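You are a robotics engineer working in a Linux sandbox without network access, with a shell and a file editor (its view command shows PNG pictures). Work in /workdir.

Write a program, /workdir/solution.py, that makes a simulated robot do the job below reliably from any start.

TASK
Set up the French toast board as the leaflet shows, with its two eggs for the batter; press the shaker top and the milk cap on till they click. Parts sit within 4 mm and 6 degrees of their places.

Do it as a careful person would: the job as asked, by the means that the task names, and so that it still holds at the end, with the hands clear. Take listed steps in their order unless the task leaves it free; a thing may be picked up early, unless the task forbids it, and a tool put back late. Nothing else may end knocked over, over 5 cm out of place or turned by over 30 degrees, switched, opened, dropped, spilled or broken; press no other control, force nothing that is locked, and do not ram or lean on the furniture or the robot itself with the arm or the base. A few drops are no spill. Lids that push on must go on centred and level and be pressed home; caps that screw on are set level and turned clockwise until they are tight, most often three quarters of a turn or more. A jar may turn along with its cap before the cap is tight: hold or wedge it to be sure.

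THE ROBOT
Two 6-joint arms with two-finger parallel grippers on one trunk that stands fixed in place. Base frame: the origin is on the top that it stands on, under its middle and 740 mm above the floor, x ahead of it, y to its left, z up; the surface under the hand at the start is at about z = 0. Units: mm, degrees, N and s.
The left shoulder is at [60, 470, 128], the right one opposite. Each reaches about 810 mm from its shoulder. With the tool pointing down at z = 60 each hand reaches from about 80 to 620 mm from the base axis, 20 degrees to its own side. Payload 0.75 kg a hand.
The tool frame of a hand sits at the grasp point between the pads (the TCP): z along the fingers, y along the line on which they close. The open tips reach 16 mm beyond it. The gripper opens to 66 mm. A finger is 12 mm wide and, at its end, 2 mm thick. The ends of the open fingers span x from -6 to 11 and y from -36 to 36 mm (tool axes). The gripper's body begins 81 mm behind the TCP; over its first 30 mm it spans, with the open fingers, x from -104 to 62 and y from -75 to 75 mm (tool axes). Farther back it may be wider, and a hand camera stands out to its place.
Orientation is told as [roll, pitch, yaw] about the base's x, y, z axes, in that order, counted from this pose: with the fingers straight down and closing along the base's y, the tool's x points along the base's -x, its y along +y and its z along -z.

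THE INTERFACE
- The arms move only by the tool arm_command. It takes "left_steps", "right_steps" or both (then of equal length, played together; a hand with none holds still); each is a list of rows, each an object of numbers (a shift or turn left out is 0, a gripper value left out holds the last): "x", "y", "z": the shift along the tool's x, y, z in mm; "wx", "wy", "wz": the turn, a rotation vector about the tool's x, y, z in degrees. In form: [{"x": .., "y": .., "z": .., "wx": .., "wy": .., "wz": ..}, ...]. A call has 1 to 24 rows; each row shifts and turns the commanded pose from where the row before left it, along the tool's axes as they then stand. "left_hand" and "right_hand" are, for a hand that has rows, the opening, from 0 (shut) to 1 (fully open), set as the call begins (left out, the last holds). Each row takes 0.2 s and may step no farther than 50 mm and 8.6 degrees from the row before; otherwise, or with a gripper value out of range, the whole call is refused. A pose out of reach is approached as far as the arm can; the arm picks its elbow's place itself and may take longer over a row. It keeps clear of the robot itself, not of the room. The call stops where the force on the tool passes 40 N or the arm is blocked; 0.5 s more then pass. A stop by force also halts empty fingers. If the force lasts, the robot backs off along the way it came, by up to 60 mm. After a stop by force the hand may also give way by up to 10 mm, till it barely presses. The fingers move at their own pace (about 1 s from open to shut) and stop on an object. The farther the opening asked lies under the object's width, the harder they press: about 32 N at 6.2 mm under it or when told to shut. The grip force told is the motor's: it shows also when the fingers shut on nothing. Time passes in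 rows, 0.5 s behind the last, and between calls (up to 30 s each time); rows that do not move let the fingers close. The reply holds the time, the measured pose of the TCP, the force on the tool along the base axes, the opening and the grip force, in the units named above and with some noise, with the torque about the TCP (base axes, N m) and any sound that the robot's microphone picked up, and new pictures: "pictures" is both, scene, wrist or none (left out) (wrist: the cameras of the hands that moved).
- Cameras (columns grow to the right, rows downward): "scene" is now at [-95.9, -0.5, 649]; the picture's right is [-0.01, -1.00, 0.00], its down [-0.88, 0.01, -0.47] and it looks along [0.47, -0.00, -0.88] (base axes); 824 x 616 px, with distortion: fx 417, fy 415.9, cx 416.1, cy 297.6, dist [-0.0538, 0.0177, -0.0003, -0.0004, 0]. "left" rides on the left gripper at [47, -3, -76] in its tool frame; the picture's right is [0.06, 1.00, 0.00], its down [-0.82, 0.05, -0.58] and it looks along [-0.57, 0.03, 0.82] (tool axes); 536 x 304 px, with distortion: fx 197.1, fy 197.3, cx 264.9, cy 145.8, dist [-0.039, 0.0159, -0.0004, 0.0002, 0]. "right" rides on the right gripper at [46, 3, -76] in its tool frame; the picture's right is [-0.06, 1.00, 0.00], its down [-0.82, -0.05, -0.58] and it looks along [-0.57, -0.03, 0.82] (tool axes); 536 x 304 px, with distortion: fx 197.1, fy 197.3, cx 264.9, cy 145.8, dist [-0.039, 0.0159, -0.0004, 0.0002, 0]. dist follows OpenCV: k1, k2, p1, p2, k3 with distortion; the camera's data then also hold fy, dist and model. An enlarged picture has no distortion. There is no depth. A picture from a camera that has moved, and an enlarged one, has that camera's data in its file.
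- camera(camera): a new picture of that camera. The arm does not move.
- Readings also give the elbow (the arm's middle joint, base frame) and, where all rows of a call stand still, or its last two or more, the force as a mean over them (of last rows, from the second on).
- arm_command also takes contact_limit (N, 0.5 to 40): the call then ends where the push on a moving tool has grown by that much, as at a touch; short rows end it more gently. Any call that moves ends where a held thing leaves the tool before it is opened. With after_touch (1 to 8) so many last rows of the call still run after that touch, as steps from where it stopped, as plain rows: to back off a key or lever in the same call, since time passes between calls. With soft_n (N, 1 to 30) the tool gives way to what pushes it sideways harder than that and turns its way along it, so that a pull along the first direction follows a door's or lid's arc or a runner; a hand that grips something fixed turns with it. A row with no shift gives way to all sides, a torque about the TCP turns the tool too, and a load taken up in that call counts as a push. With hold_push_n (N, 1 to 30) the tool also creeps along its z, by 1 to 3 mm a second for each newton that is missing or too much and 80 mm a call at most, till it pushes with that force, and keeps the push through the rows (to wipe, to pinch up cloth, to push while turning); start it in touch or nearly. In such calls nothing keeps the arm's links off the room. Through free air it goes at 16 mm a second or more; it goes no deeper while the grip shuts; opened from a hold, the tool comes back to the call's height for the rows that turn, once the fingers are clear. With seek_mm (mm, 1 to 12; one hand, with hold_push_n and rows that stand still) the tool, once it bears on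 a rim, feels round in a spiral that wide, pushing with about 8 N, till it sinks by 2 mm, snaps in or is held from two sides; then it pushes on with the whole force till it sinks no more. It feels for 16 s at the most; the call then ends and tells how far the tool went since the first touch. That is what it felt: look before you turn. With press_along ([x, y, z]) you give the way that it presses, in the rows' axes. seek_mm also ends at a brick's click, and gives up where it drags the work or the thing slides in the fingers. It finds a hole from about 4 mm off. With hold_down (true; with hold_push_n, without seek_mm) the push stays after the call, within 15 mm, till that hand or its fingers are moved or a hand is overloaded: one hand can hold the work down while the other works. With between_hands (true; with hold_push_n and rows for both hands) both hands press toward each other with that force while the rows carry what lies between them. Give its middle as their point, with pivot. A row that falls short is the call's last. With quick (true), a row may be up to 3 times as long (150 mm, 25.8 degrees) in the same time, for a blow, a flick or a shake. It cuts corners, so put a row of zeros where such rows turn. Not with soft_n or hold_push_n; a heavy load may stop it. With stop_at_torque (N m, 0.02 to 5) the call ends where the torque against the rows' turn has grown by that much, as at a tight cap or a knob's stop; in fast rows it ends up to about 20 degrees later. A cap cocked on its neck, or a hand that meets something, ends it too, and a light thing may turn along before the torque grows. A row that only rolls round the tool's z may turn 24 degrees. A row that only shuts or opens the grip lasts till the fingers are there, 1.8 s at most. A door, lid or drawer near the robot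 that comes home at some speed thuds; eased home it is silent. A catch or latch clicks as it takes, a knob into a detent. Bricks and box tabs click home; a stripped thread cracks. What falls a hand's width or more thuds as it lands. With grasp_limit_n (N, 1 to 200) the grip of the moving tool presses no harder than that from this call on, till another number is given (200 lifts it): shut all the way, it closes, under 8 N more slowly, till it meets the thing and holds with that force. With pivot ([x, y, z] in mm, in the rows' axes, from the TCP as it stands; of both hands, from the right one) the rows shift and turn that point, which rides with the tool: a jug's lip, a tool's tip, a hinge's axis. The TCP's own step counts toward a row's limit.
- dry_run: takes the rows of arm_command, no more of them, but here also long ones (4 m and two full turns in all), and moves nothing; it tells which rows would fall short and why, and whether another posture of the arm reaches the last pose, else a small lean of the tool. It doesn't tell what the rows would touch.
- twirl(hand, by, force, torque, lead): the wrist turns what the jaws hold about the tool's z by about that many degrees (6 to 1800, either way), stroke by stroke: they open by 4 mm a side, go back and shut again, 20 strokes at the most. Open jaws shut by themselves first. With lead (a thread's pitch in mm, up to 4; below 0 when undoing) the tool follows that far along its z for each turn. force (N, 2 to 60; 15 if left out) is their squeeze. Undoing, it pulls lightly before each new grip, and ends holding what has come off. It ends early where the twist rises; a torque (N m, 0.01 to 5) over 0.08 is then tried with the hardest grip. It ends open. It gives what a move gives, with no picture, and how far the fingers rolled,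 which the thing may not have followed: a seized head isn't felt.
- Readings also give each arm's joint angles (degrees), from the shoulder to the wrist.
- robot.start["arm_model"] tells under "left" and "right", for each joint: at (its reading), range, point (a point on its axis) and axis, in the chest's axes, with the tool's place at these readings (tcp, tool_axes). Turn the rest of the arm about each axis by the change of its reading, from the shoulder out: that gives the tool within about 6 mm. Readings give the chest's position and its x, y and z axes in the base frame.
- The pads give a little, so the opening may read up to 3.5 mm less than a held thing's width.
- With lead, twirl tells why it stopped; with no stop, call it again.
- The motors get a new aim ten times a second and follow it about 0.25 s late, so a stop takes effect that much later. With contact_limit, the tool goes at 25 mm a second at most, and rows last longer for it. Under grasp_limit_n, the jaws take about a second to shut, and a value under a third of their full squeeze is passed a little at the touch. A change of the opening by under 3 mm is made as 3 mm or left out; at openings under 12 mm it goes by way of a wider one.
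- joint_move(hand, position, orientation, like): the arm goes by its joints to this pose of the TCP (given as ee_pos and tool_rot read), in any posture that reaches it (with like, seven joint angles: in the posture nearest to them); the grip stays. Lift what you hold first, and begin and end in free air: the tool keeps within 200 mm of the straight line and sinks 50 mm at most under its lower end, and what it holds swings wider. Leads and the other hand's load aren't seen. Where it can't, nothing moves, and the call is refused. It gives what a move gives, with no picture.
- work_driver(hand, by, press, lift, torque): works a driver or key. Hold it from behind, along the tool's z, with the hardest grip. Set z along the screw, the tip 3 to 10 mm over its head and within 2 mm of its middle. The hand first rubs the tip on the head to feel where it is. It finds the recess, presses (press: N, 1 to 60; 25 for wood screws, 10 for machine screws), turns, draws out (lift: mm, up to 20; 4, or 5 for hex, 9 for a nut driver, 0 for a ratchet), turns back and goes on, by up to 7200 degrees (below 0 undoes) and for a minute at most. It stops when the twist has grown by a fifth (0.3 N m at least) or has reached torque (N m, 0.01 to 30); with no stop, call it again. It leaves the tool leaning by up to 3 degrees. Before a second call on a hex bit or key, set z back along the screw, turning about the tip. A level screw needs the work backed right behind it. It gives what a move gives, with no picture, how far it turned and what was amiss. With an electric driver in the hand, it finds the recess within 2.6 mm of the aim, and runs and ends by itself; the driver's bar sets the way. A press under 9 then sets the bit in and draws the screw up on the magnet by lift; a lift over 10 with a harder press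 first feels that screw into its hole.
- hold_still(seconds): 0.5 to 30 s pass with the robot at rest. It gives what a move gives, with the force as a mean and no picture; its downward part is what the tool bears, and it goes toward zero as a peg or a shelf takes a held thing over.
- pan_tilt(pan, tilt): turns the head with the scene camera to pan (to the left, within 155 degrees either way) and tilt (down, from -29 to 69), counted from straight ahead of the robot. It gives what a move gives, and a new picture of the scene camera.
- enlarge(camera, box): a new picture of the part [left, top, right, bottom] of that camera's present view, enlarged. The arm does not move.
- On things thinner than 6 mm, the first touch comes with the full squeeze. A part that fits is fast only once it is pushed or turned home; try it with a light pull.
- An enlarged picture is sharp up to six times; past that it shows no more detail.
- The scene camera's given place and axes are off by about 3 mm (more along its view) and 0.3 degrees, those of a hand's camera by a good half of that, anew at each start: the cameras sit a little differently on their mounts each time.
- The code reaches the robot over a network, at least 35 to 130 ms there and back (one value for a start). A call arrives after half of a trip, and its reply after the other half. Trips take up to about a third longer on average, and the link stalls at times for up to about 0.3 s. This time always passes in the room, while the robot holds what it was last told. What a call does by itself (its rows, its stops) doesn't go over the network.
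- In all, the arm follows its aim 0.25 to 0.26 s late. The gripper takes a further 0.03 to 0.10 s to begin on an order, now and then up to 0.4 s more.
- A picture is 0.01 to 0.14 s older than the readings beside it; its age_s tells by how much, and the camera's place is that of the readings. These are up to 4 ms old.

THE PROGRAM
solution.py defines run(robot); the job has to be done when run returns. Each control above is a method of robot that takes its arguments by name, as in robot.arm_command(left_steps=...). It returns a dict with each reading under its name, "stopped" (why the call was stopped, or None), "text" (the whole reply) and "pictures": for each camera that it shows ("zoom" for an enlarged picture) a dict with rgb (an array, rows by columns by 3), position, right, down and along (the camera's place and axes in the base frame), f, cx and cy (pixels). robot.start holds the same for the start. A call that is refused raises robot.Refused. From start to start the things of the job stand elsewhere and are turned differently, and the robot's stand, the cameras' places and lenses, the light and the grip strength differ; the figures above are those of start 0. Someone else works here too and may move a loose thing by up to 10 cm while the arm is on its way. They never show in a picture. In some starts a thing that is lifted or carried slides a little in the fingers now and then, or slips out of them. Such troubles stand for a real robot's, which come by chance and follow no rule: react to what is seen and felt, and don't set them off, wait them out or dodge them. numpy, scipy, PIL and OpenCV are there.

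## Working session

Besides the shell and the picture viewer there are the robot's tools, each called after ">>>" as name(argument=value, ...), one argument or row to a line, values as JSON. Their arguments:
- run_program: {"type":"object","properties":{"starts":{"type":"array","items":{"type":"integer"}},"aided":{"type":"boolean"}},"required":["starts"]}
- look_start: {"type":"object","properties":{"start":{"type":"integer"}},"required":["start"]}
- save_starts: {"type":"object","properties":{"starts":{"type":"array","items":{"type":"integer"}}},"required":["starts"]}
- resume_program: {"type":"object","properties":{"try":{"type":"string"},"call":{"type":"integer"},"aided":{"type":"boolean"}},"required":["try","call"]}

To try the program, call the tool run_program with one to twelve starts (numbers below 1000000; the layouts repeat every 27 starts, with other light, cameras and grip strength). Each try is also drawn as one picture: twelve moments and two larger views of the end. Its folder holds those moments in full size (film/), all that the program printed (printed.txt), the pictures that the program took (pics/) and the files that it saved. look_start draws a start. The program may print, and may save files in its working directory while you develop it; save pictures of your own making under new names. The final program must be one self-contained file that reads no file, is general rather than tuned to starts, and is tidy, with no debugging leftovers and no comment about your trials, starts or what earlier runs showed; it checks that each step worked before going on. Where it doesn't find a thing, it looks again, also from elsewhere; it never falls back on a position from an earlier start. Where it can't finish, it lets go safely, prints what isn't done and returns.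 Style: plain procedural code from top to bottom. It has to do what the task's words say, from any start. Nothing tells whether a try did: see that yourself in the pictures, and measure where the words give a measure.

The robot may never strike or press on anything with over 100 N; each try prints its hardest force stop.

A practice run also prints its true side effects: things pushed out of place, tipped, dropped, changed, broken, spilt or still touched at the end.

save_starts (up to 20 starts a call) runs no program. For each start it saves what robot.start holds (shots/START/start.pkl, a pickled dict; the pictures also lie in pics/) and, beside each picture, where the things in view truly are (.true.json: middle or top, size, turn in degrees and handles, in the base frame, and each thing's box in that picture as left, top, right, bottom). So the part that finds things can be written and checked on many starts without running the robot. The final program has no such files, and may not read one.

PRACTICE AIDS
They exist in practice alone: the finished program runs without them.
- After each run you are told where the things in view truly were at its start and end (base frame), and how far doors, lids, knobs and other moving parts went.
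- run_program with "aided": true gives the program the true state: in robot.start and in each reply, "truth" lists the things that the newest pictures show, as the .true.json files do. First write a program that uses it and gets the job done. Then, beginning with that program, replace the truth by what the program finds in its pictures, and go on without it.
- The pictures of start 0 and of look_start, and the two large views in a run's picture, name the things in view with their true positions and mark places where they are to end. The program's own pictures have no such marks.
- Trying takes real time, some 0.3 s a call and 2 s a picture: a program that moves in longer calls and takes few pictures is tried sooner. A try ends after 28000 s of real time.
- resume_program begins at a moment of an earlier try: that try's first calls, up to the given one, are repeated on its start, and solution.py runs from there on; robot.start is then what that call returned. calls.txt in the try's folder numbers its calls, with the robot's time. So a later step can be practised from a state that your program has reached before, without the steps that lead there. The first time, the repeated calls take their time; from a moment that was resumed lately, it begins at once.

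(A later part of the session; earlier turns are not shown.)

View /workdir/runs/004_start9/pics/004_zoom.png

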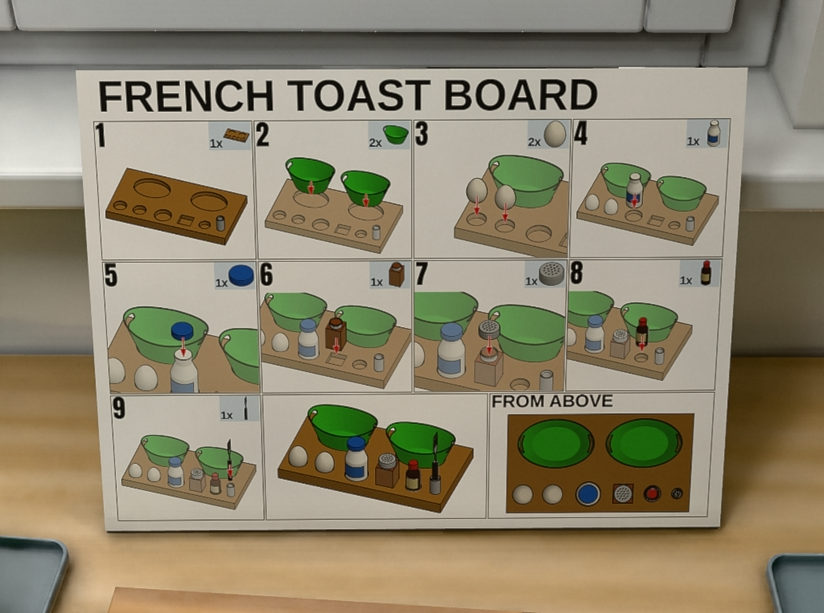

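View /workdir/runs/004_start9/film.png

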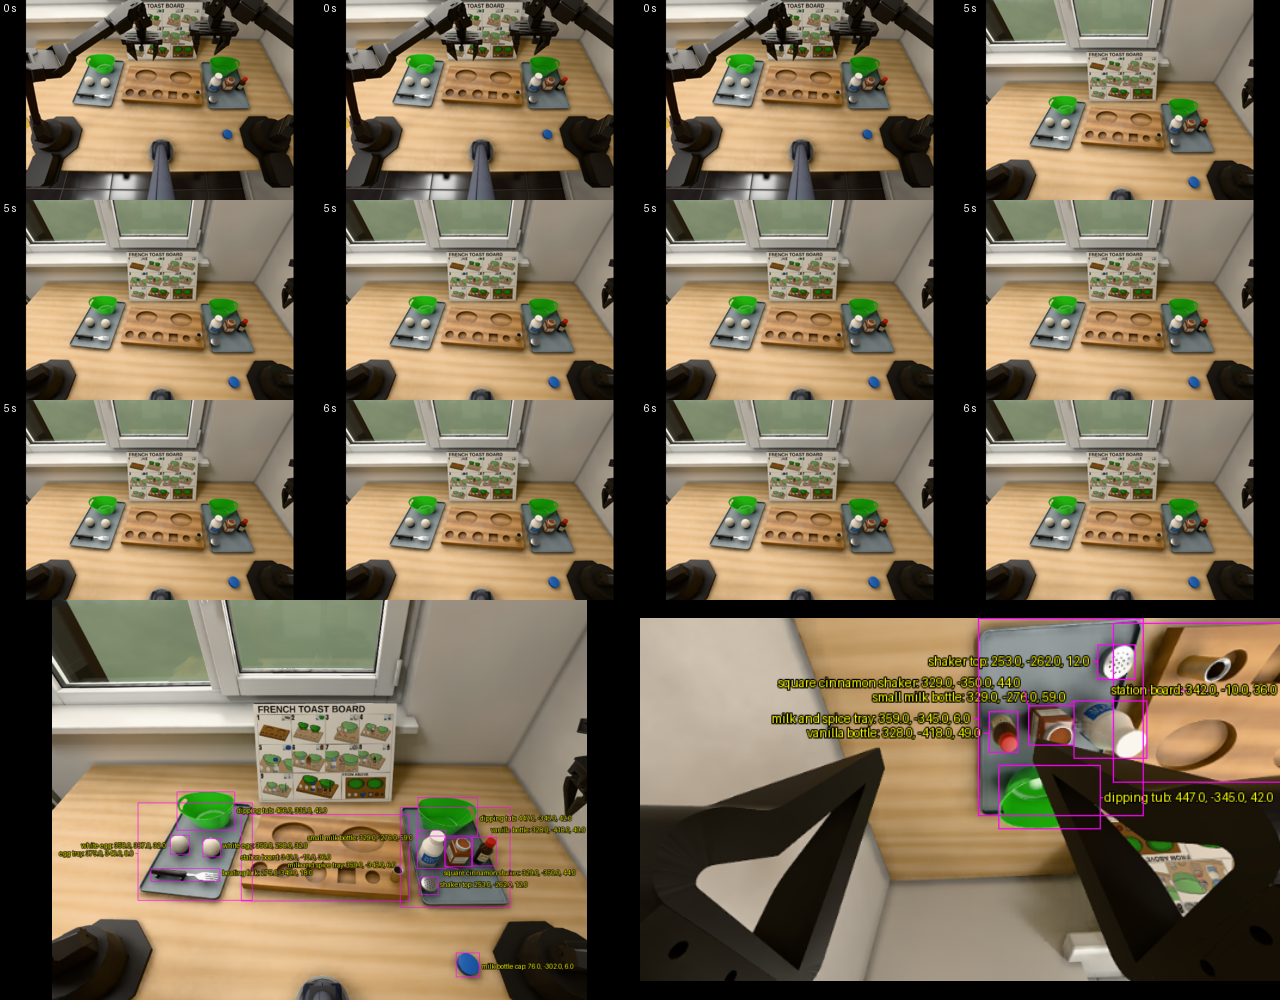

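View /workdir/runs/004_start9/pics/006_zoom.png

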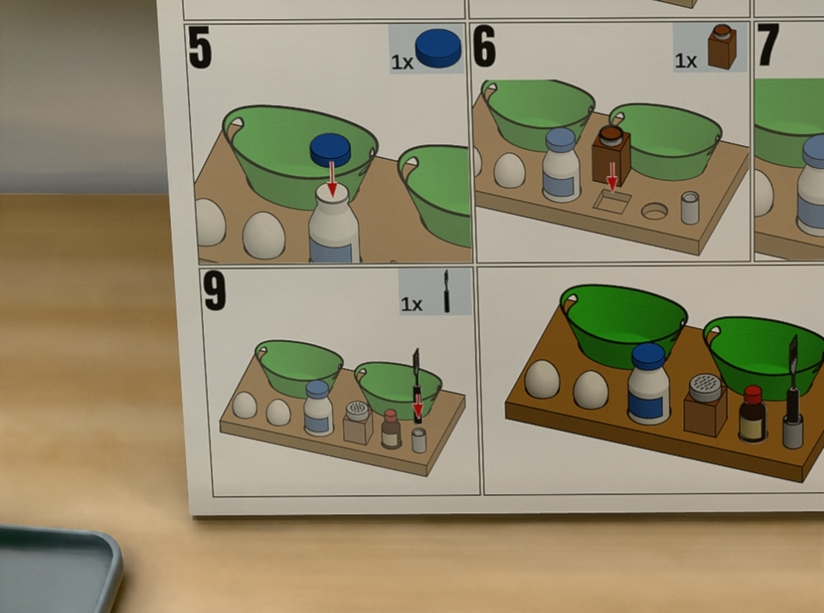

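View /workdir/runs/004_start9/pics/008_zoom.png

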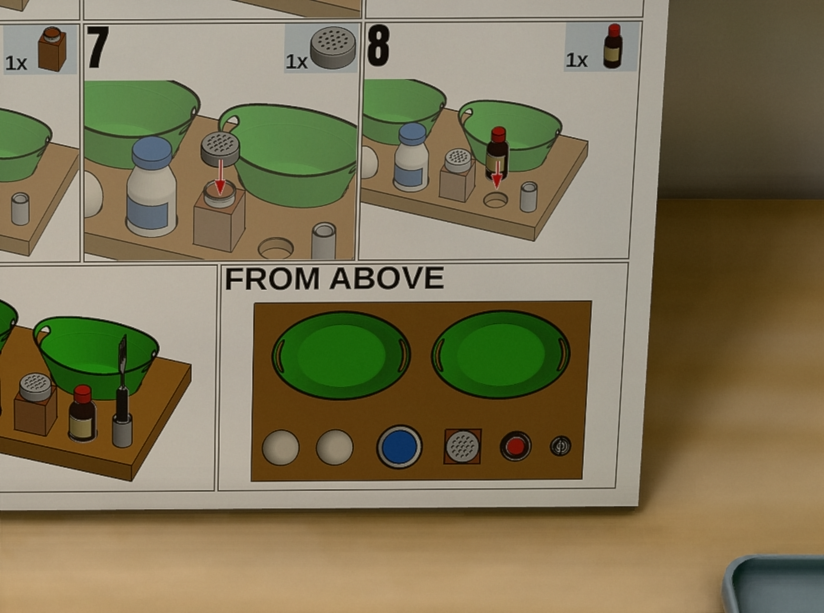

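View /workdir/runs/004_start9/pics/009_zoom.png

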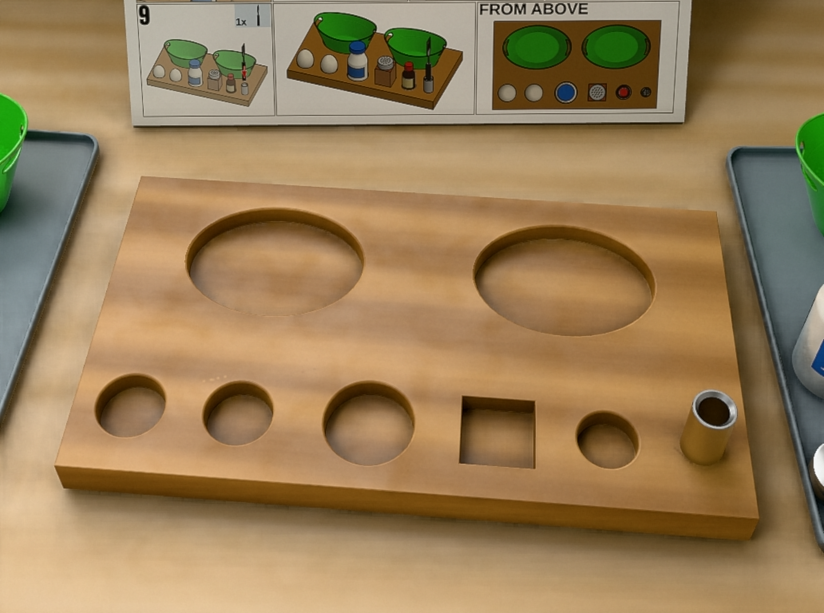

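View /workdir/runs/004_start9/pics/010_zoom.png

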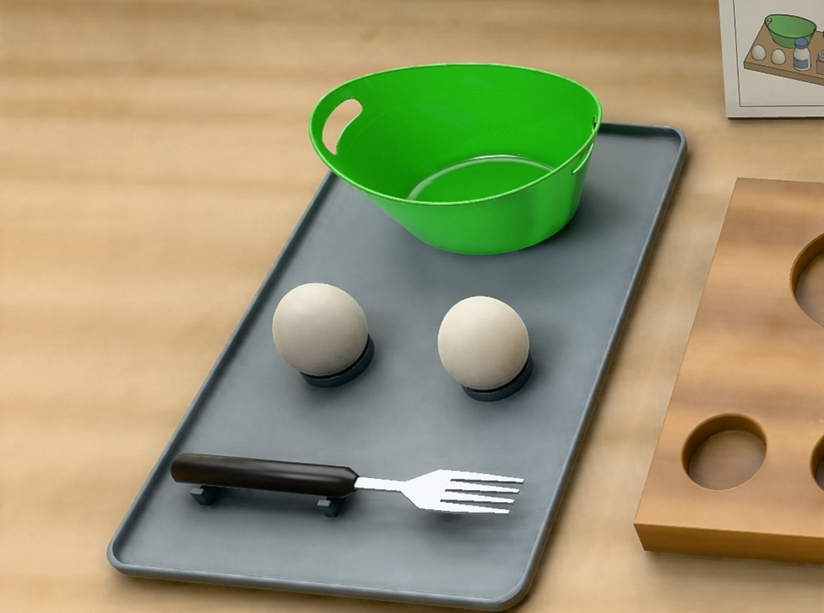

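View /workdir/runs/004_start9/pics/011_zoom.png

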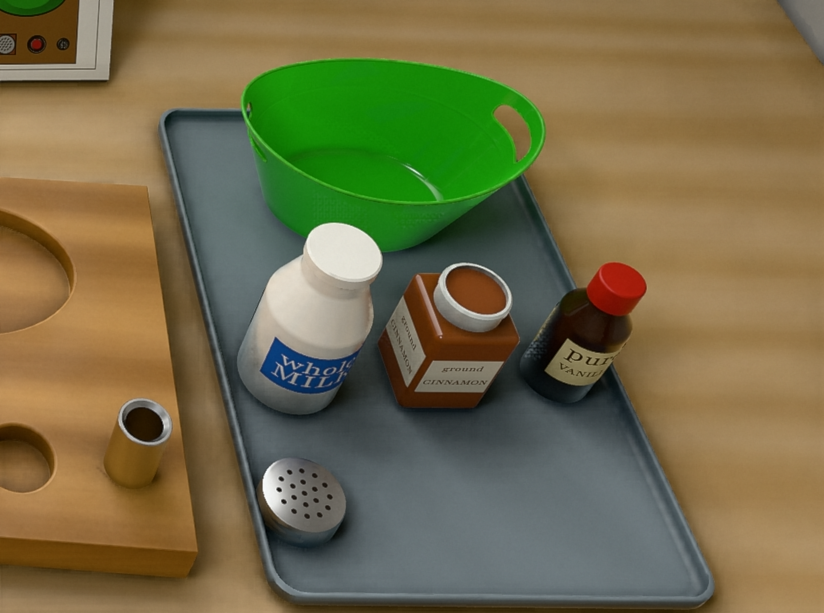

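```bash
mkdir -p /workdir/dev && cd /workdir && cat > dev/base.py <<'EOF'
import numpy as np, pickle, cv2
from scipy.spatial.transform import Rotation as Rot
np.set_printoptions(linewidth=200, suppress=True, precision=2)
DOWN = np.diag([-1.0, 1.0, -1.0])
SIDE = {"left": 1, "right": -1}
def turn(v): return Rot.from_rotvec(np.radians(np.asarray(v,float))).as_matrix()
def rotvec(R): return np.degrees(Rot.from_matrix(R).as_rotvec())
def pose(p=(0,0,0), R=np.eye(3)):
    T=np.eye(4); T[:3,:3]=R; T[:3,3]=p; return T
def inv(T): return pose(-T[:3,:3].T@T[:3,3], T[:3,:3].T)
def apply(T,P): return np.asarray(P,float)@T[:3,:3].T+T[:3,3]
def rpy2R(o): return Rot.from_euler('xyz',o,degrees=True).as_matrix()@DOWN
def R2rpy(R): return Rot.from_matrix(R@DOWN).as_euler('xyz',degrees=True)
def read_pose(r,h): return pose(r[h+'_ee_pos'], rpy2R(r[h+'_tool_rot']))
def joints(r,h): return np.array(r[h+'_joint angles'])[[0,1,3,4,5,6]]
def slant(az,tilt,roll=0): return turn([0,0,az])@turn([0,-tilt,0])@DOWN@turn([0,0,roll])
def fk(h,q,all=False):
    s=SIDE[h]
    T=pose([60,470*s,128],turn([0,0,-s*q[0]])); L=[T]
    T=T@pose(R=turn([0,q[1],0])); L.append(T)
    T=T@pose([59.55,0,300],turn([0,q[2],0])); L.append(T)
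    T=T@pose([0,0,300],turn([0,0,-s*q[3]])); L.append(T)
    T=T@pose(R=turn([0,q[4],0])); L.append(T)
    T=T@pose(R=turn([0,0,-s*q[5]]))@pose([0,0,199.7]); L.append(T)
    return L if all else T
class Log:
    def __init__(s,robot,name='log.pkl'):
        s._r=robot; s.start=robot.start; s.Refused=robot.Refused; s._f=open(name,'wb'); s._n=0
        s._put('start',{},robot.start)
    def _put(s,name,kw,r):
        q=dict(r); q['pictures']={c:{k:v for k,v in p.items() if k!='rgb'} for c,p in r['pictures'].items()}
        pickle.dump((s._n,name,kw,q),s._f); s._f.flush()
    def __getattr__(s,name):
        def call(**kw):
            s._n+=1
            r=getattr(s._r,name)(**kw); s._put(name,kw,r); return r
        return call
def load(run):
    import glob,os
    from PIL import Image
    out=[]
    f=open(glob.glob(run+'/**/log.pkl',recursive=True)[0],'rb')
    while True:
        try: out.append(pickle.load(f))
        except EOFError: break
    for n,name,kw,r in out:
        for c,p in r['pictures'].items(): p['file']=f'{run}/pics/{n:03d}_{c}.png'
    return out
def rgb(p):
    from PIL import Image
    if 'rgb' not in p: p['rgb']=np.array(Image.open(p['file']).convert('RGB'))
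    return p['rgb']
EOF
python3 - <<'EOF'
import sys; sys.path.insert(0,'/workdir/dev')
from base import *
for s in range(4):
    d=pickle.load(open(f'/workdir/shots/{s}/start.pkl','rb'))
    for h in SIDE:
        T=fk(h,np.array(d['arm_model'][h]['at'])[[0,1,3,4,5,6]]); M=read_pose(d,h)
        c=d['pictures'][h]; C=pose(c['position'],np.array([c['right'],c['down'],c['along']]).T)
        X=inv(M)@C
        print(s,h,T[:3,3]-M[:3,3],rotvec(T[:3,:3].T@M[:3,:3]), X[:3,3], rotvec(X[:3,:3]), c['f'],c['rgb'].shape, c['cx'],c['cy'],d[h+'_ee_pos'])
EOF
cat > solution.py <<'EOF'
import sys; sys.path.insert(0,'/workdir/dev')
from base import *
def run(robot):
    robot=Log(robot)
    th={}
    for t in robot.start['truth']: th.setdefault(t['name'],[]).append(t)
    def go(h,p,R):
        try: return robot.joint_move(hand=h,position=list(map(float,p)),orientation=list(R2rpy(R)))
        except robot.Refused as e: print('refused',h,p,e)
    go('left',[200,560,260],slant(0,0)); go('right',[250,-480,300],slant(0,0))
    r=robot.pan_tilt(pan=0,tilt=52); cam=r['pictures']['scene']
    def px(cam,p):
        d=np.array(p,float)-cam['position']
        x,y=d@cam['right']/(d@cam['along']),d@cam['down']/(d@cam['along'])
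        r2=x*x+y*y; k=1+cam['dist'][0]*r2+cam['dist'][1]*r2*r2
        return cam['cx']+cam['f']*x*k, cam['cy']+cam['f']*y*k
    def zoom(c,cam,p,w):
        u,v=px(cam,p); H,W=cam['rgb'].shape[:2]; hh=w*H/W
        u=np.clip(u,w/2,W-w/2); v=np.clip(v,hh/2,H-hh/2)
        return robot.enlarge(camera=c,box=[int(u-w/2),int(v-hh/2),int(u+w/2),int(v+hh/2)])
    b=th['station board'][0]; B=pose(b['centre'],turn([0,0,b['yaw']]))
    zoom('scene',cam,b['centre'],300)
    for x in (-100,100): zoom('scene',cam,apply(B,[x,0,-14]),160)
    for n in ['dipping tub','white egg','beating fork','square cinnamon shaker','milk bottle cap','shaker top']:
        for t in th[n]: zoom('scene',cam,t['centre'],137)
    for n in ['egg tray','milk and spice tray']: zoom('scene',cam,th[n][0]['centre'],260)
    def view(h,p,R,boxes=()):
        if go(h,p,R) is None: return
        c=robot.camera(camera=h)['pictures'][h]
        for p,w in boxes: zoom(h,c,p,w)
    sh=np.array(th['square cinnamon shaker'][0]['centre']); mk=np.array(th['small milk bottle'][0]['centre']); va=np.array(th['vanilla bottle'][0]['centre'])
    view('right',sh+[-60,0,130],slant(0,20),[(sh,300)])
    view('right',sh+[-70,0,40],slant(0,35),[(sh,400),(sh,150),(mk,220),(va,200)])
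    go('right',sh+[-70,0,200],slant(0,35))
    view('right',[480,-120,130],slant(20,40),[([600,-100,60],200),([600,0,60],200)])
    go('right',[250,-480,300],slant(0,0))
    fo=np.array(th['beating fork'][0]['centre']); eg=np.array(th['white egg'][0]['centre']); tb=np.array(th['dipping tub'][0]['centre'])
    view('left',fo+[20,0,120],slant(0,0,180),[(fo,300)])
    view('left',fo+[-50,0,50],slant(0,30),[(fo,400),(eg,150),(tb,200)])
    go('left',fo+[-50,0,200],slant(0,30))
    view('left',tb+[-40,0,130],slant(0,10),[(tb,300)])
    r=robot.camera(camera='scene')
EOF
```

```text
0 left [ 0.09 -0.01  0.05] [ 0.02  0.   -0.07] [ 46.86  -2.83 -76.41] [-28.14 -26.52  83.65] 197.1 (304, 536, 3) 264.9 145.8 [335.0, 110.8, 241.6]
0 right [-0.14 -0.12  0.02] [ 0.03 -0.02  0.03] [ 46.36   3.86 -75.94] [-26.95 -28.57  90.21] 197.1 (304, 536, 3) 264.9 145.8 [365.7, -200.5, 218.7]
1 left [-0.13  0.02  0.1 ] [-0.04 -0.01 -0.08] [ 46.39  -2.39 -76.48] [-28.06 -26.49  83.66] 197.1 (304, 536, 3) 264.9 145.8 [275.2, 89.0, 275.3]
1 right [ 0.07  0.1  -0.04] [-0.03 -0.02 -0.  ] [ 45.81   2.18 -75.88] [-26.86 -28.54  90.24] 197.1 (304, 536, 3) 264.9 145.8 [304.0, -180.2, 273.1]
2 left [-0.05  0.14 -0.05] [-0.04 -0.06 -0.02] [ 46.64  -3.22 -76.54] [-28.01 -26.45  83.57] 197.1 (304, 536, 3) 264.9 145.8 [351.2, 32.4, 216.1]
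2 right [-0.02 -0.2  -0.16] [-0.04 -0.02  0.05] [ 47.09   3.59 -75.71] [-26.83 -28.56  90.18] 197.1 (304, 536, 3) 264.9 145.8 [312.1, -278.8, 309.6]
3 left [-0.2  -0.09 -0.09] [ 0.05 -0.   -0.11] [ 46.54  -3.41 -76.23] [-28.15 -26.51  83.67] 197.1 (304, 536, 3) 264.9 145.8 [346.0, 67.7, 216.1]
3 right [-0.08 -0.27 -0.06] [ 0.01 -0.07 -0.02] [ 47.11   3.02 -75.77] [-26.86 -28.57  90.22] 197.1 (304, 536, 3) 264.9 145.8 [292.8, -198.3, 286.5]
```

>>> run_program(
  starts=[9,0],
  aided=true,
)

```text
start 9: the program ran to its end; ended at 27 s after 44 calls; force stops 0; side effects: none; picture: runs/005_start9/film.png
truly, at the start (base frame, mm): station board middle [342.0, -10.0, 36.0], turned -94.0 degrees; dipping tub middle [466.0, 332.0, 42.0], turned -95.0 degrees; dipping tub middle [447.0, -345.0, 42.0], turned -90.0 degrees; white egg middle [358.0, 387.0, 32.0], turned -95.0 degrees; white egg middle [350.0, 298.0, 32.0], turned -95.0 degrees; small milk bottle middle [329.0, -276.0, 59.0], turned -90.0 degrees; square cinnamon shaker middle [329.0, -350.0, 44.0], turned -90.0 degrees; vanilla bottle middle [328.0, -418.0, 49.0], turned -90.0 degrees; beating fork middle [275.0, 349.0, 18.0], turned 175.0 degrees; milk bottle cap middle [76.0, -302.0, 6.0], turned 109.0 degrees; shaker top middle [253.0, -262.0, 12.0], turned -129.0 degrees; french toast board leaflet middle [637.0, -6.0, 133.0], turned -89.0 degrees; milk and spice tray middle [359.0, -345.0, 6.0], turned -90.0 degrees; egg tray middle [379.0, 340.0, 8.0], turned -95.0 degrees
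truly, at the end (base frame, mm): station board middle [342.0, -10.0, 36.0], turned -94.0 degrees; dipping tub middle [466.0, 332.0, 42.0], turned -95.0 degrees; dipping tub middle [447.0, -345.0, 42.0], turned -90.0 degrees; white egg middle [358.0, 387.0, 32.0], turned -95.0 degrees; white egg middle [350.0, 298.0, 32.0], turned -95.0 degrees; small milk bottle middle [329.0, -276.0, 59.0], turned -90.0 degrees; square cinnamon shaker middle [285.0, -333.0, 44.0], turned -92.0 degrees; vanilla bottle middle [328.0, -418.0, 49.0], turned -90.0 degrees; beating fork middle [275.0, 349.0, 18.0], turned 175.0 degrees; milk bottle cap middle [76.0, -302.0, 6.0], turned 109.0 degrees; shaker top middle [253.0, -262.0, 12.0], turned -129.0 degrees; egg tray middle [379.0, 340.0, 8.0], turned -95.0 degrees; milk and spice tray middle [359.0, -345.0, 6.0], turned -90.0 degrees; french toast board leaflet middle [637.0, -6.0, 133.0], turned -89.0 degrees

start 0: the program ran to its end; ended at 27 s after 44 calls; force stops 0; side effects: none; picture: runs/005_start0/film.png
truly, at the start (base frame, mm): station board middle [298.0, 48.0, 36.0], turned -172.0 degrees; dipping tub middle [453.0, 385.0, 42.0], turned -74.0 degrees; dipping tub middle [478.0, -365.0, 42.0], turned -84.0 degrees; white egg middle [332.0, 398.0, 32.0], turned -74.0 degrees; white egg middle [357.0, 312.0, 32.0], turned -74.0 degrees; small milk bottle middle [353.0, -310.0, 59.0], turned -84.0 degrees; square cinnamon shaker middle [361.0, -383.0, 44.0], turned -84.0 degrees; vanilla bottle middle [368.0, -451.0, 49.0], turned -84.0 degrees; beating fork middle [268.0, 334.0, 18.0], turned -164.0 degrees; milk bottle cap middle [284.0, -321.0, 10.0], turned 138.0 degrees; shaker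 top middle [108.0, -337.0, 8.0], turned -129.0 degrees; milk and spice tray middle [390.0, -374.0, 6.0], turned -84.0 degrees; french toast board leaflet middle [630.0, -10.0, 133.0], turned -90.0 degrees; egg tray middle [369.0, 362.0, 8.0], turned -74.0 degrees
truly, at the end (base frame, mm): station board middle [298.0, 48.0, 36.0], turned -172.0 degrees; dipping tub middle [453.0, 385.0, 42.0], turned -74.0 degrees; dipping tub middle [478.0, -365.0, 42.0], turned -84.0 degrees; white egg middle [332.0, 398.0, 32.0], turned -74.0 degrees; white egg middle [357.0, 312.0, 32.0], turned -74.0 degrees; small milk bottle middle [353.0, -310.0, 59.0], turned -84.0 degrees; square cinnamon shaker middle [361.0, -383.0, 44.0], turned -84.0 degrees; vanilla bottle middle [368.0, -451.0, 49.0], turned -84.0 degrees; beating fork middle [268.0, 334.0, 18.0], turned -164.0 degrees; milk bottle cap middle [284.0, -321.0, 10.0], turned 138.0 degrees; shaker top middle [108.0, -337.0, 8.0], turned -129.0 degrees; egg tray middle [369.0, 362.0, 8.0], turned -74.0 degrees; milk and spice tray middle [390.0, -374.0, 6.0], turned -84.0 degrees
```

```bash
cd /workdir; ls runs/005_start9 runs/005_start9/pics | tr '\n' ' '; cat runs/005_start9/printed.txt; cat > dev/sheet.py <<'EOF'
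import sys
from PIL import Image, ImageDraw
def sheet(files,out,cols=3,w=640):
    ims=[Image.open(f).convert('RGB') for f in files]
    ims=[im.resize((w,int(im.height*w/im.width))) for im in ims]
    h=max(im.height for im in ims); rows=(len(ims)+cols-1)//cols
    W=Image.new('RGB',(cols*w,rows*h))
    for i,(im,f) in enumerate(zip(ims,files)):
        ImageDraw.Draw(im).text((3,3),f.split('/')[-1][:-4],fill=(255,0,0),font_size=16)
        W.paste(im,((i%cols)*w,(i//cols)*h))
    W.save(out)
if __name__=='__main__':
    sheet(sys.argv[4:],sys.argv[1],int(sys.argv[2]),int(sys.argv[3]))
EOF
python3 dev/sheet.py dev/a.png 3 600 $(ls runs/005_start9/pics/*.png | awk -F/ '$4>"017"')
```

```text
runs/005_start9: calls.txt film film.png log.pkl pics printed.txt solution.py  runs/005_start9/pics: 000_left.json 000_left.png 000_right.json 000_right.png 000_scene.json 000_scene.png 003_scene.json 003_scene.png 004_zoom.json 004_zoom.png 005_zoom.json 005_zoom.png 006_zoom.json 006_zoom.png 007_zoom.json 007_zoom.png 008_zoom.json 008_zoom.png 009_zoom.json 009_zoom.png 010_zoom.json 010_zoom.png 011_zoom.json 011_zoom.png 012_zoom.json 012_zoom.png 013_zoom.json 013_zoom.png 014_zoom.json 014_zoom.png 015_zoom.json 015_zoom.png 016_zoom.json 016_zoom.png 018_right.json 018_right.png 019_zoom.json 019_zoom.png 021_right.json 021_right.png 022_zoom.json 022_zoom.png 023_zoom.json 023_zoom.png 024_zoom.json 024_zoom.png 025_zoom.json 025_zoom.png 029_right.json 029_right.png 030_zoom.json 030_zoom.png 031_zoom.json 031_zoom.png 035_left.json 035_left.png 036_zoom.json 036_zoom.png 038_left.json 038_left.png 039_zoom.json 039_zoom.png 040_zoom.json 040_zoom.png 041_zoom.json 041_zoom.png 045_left.json 045_left.png 046_zoom.json 046_zoom.png 047_scene.json 047_scene.png 
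```

View /workdir/dev/a.png

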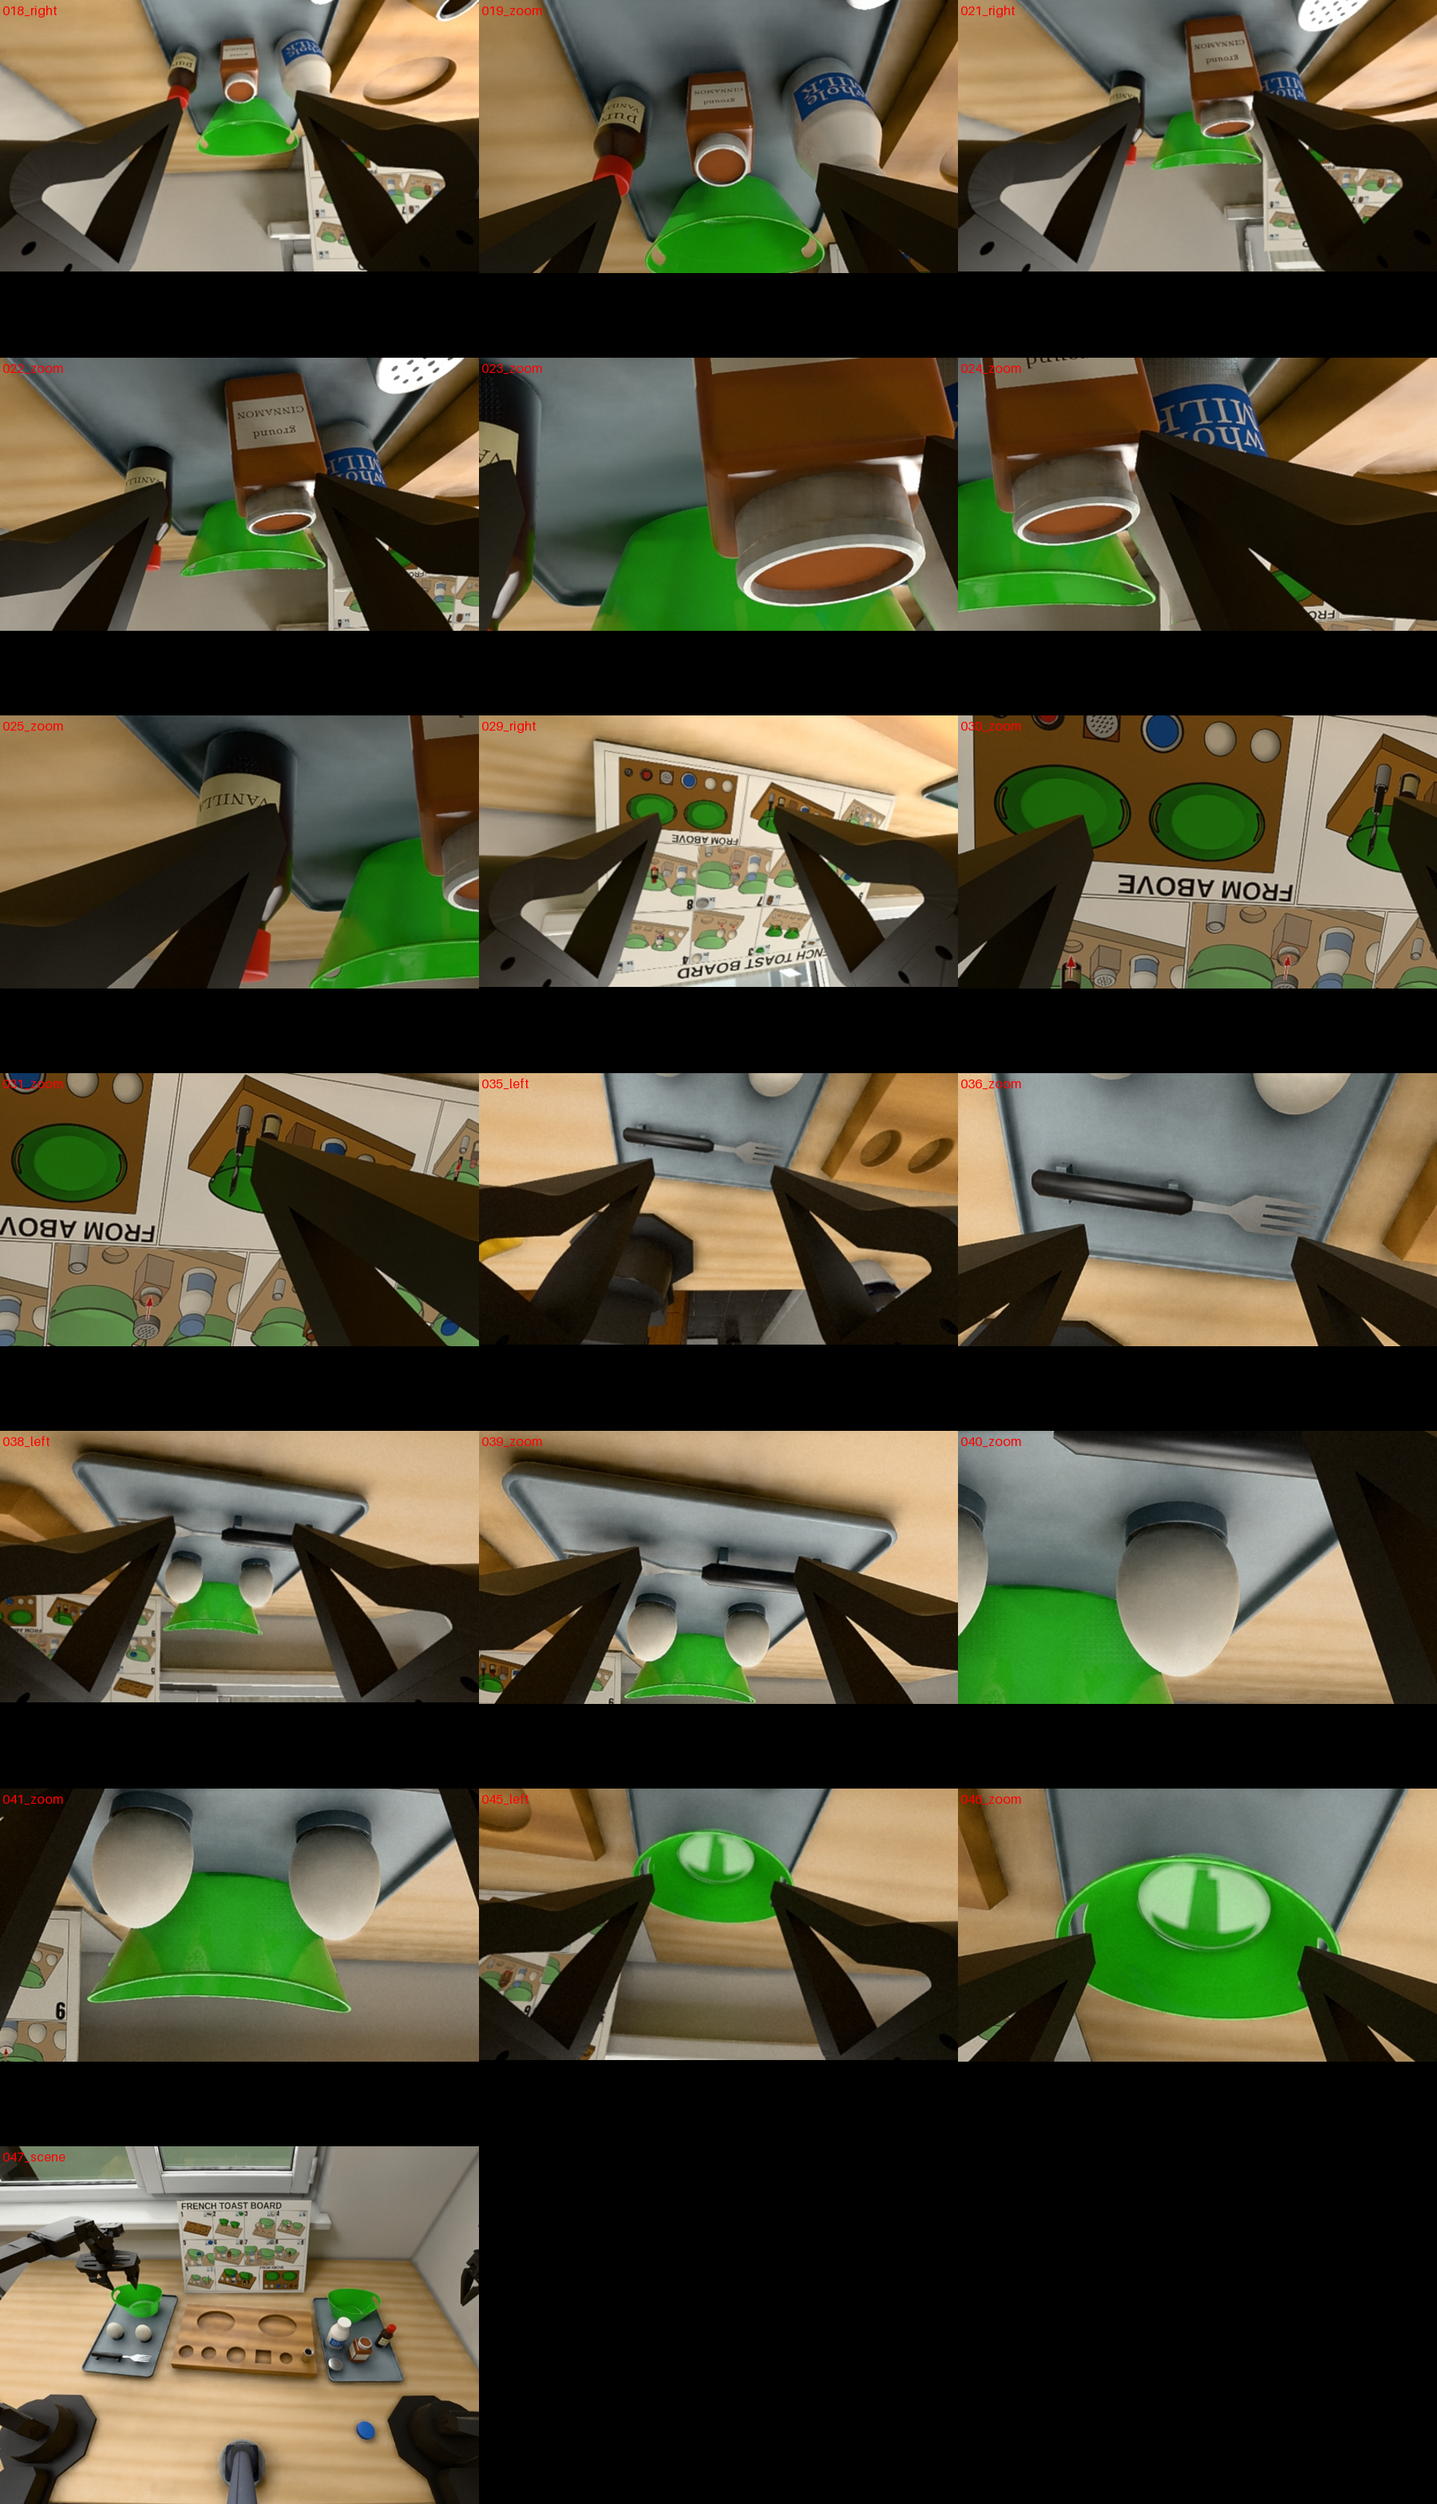

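```bash
cd /workdir; python3 - <<'EOF'
s=open('dev/base.py').read()
s=s.replace('''    for n,name,kw,r in out:
        for c,p in r['pictures'].items(): p['file']=f'{run}/pics/{n:03d}_{c}.png'
''','''    files=sorted(glob.glob(run+'/pics/*.png'),key=lambda f:int(os.path.basename(f).split('_')[0]))
    for n,name,kw,r in out:
        for c,p in r['pictures'].items():
            f=next(f for f in files if f.endswith('_'+c+'.png')); files.remove(f); p['file']=f
''')
open('dev/base.py','w').write(s)
from PIL import Image
a=Image.open('runs/005_start9/pics/031_zoom.png').rotate(180).crop((170,80,370,280)).resize((600,600),Image.BICUBIC)
b=Image.open('runs/005_start9/pics/030_zoom.png').rotate(180).crop((380,224,480,304)).resize((600,480),Image.BICUBIC)
c=Image.open('runs/004_start9/pics/008_zoom.png').crop((520,410,600,480)).resize((600,525),Image.BICUBIC)
W=Image.new('RGB',(1800,600)); W.paste(a,(0,0)); W.paste(b,(600,0)); W.paste(c,(1200,0)); W.save('dev/a.png')
EOF
python3 dev/sheet.py dev/b.png 3 660 runs/005_start9/pics/0{05,06,07,09,11,12,13,14}_zoom.png runs/005_start0/pics/014_zoom.png
```

```text
(no output)
```

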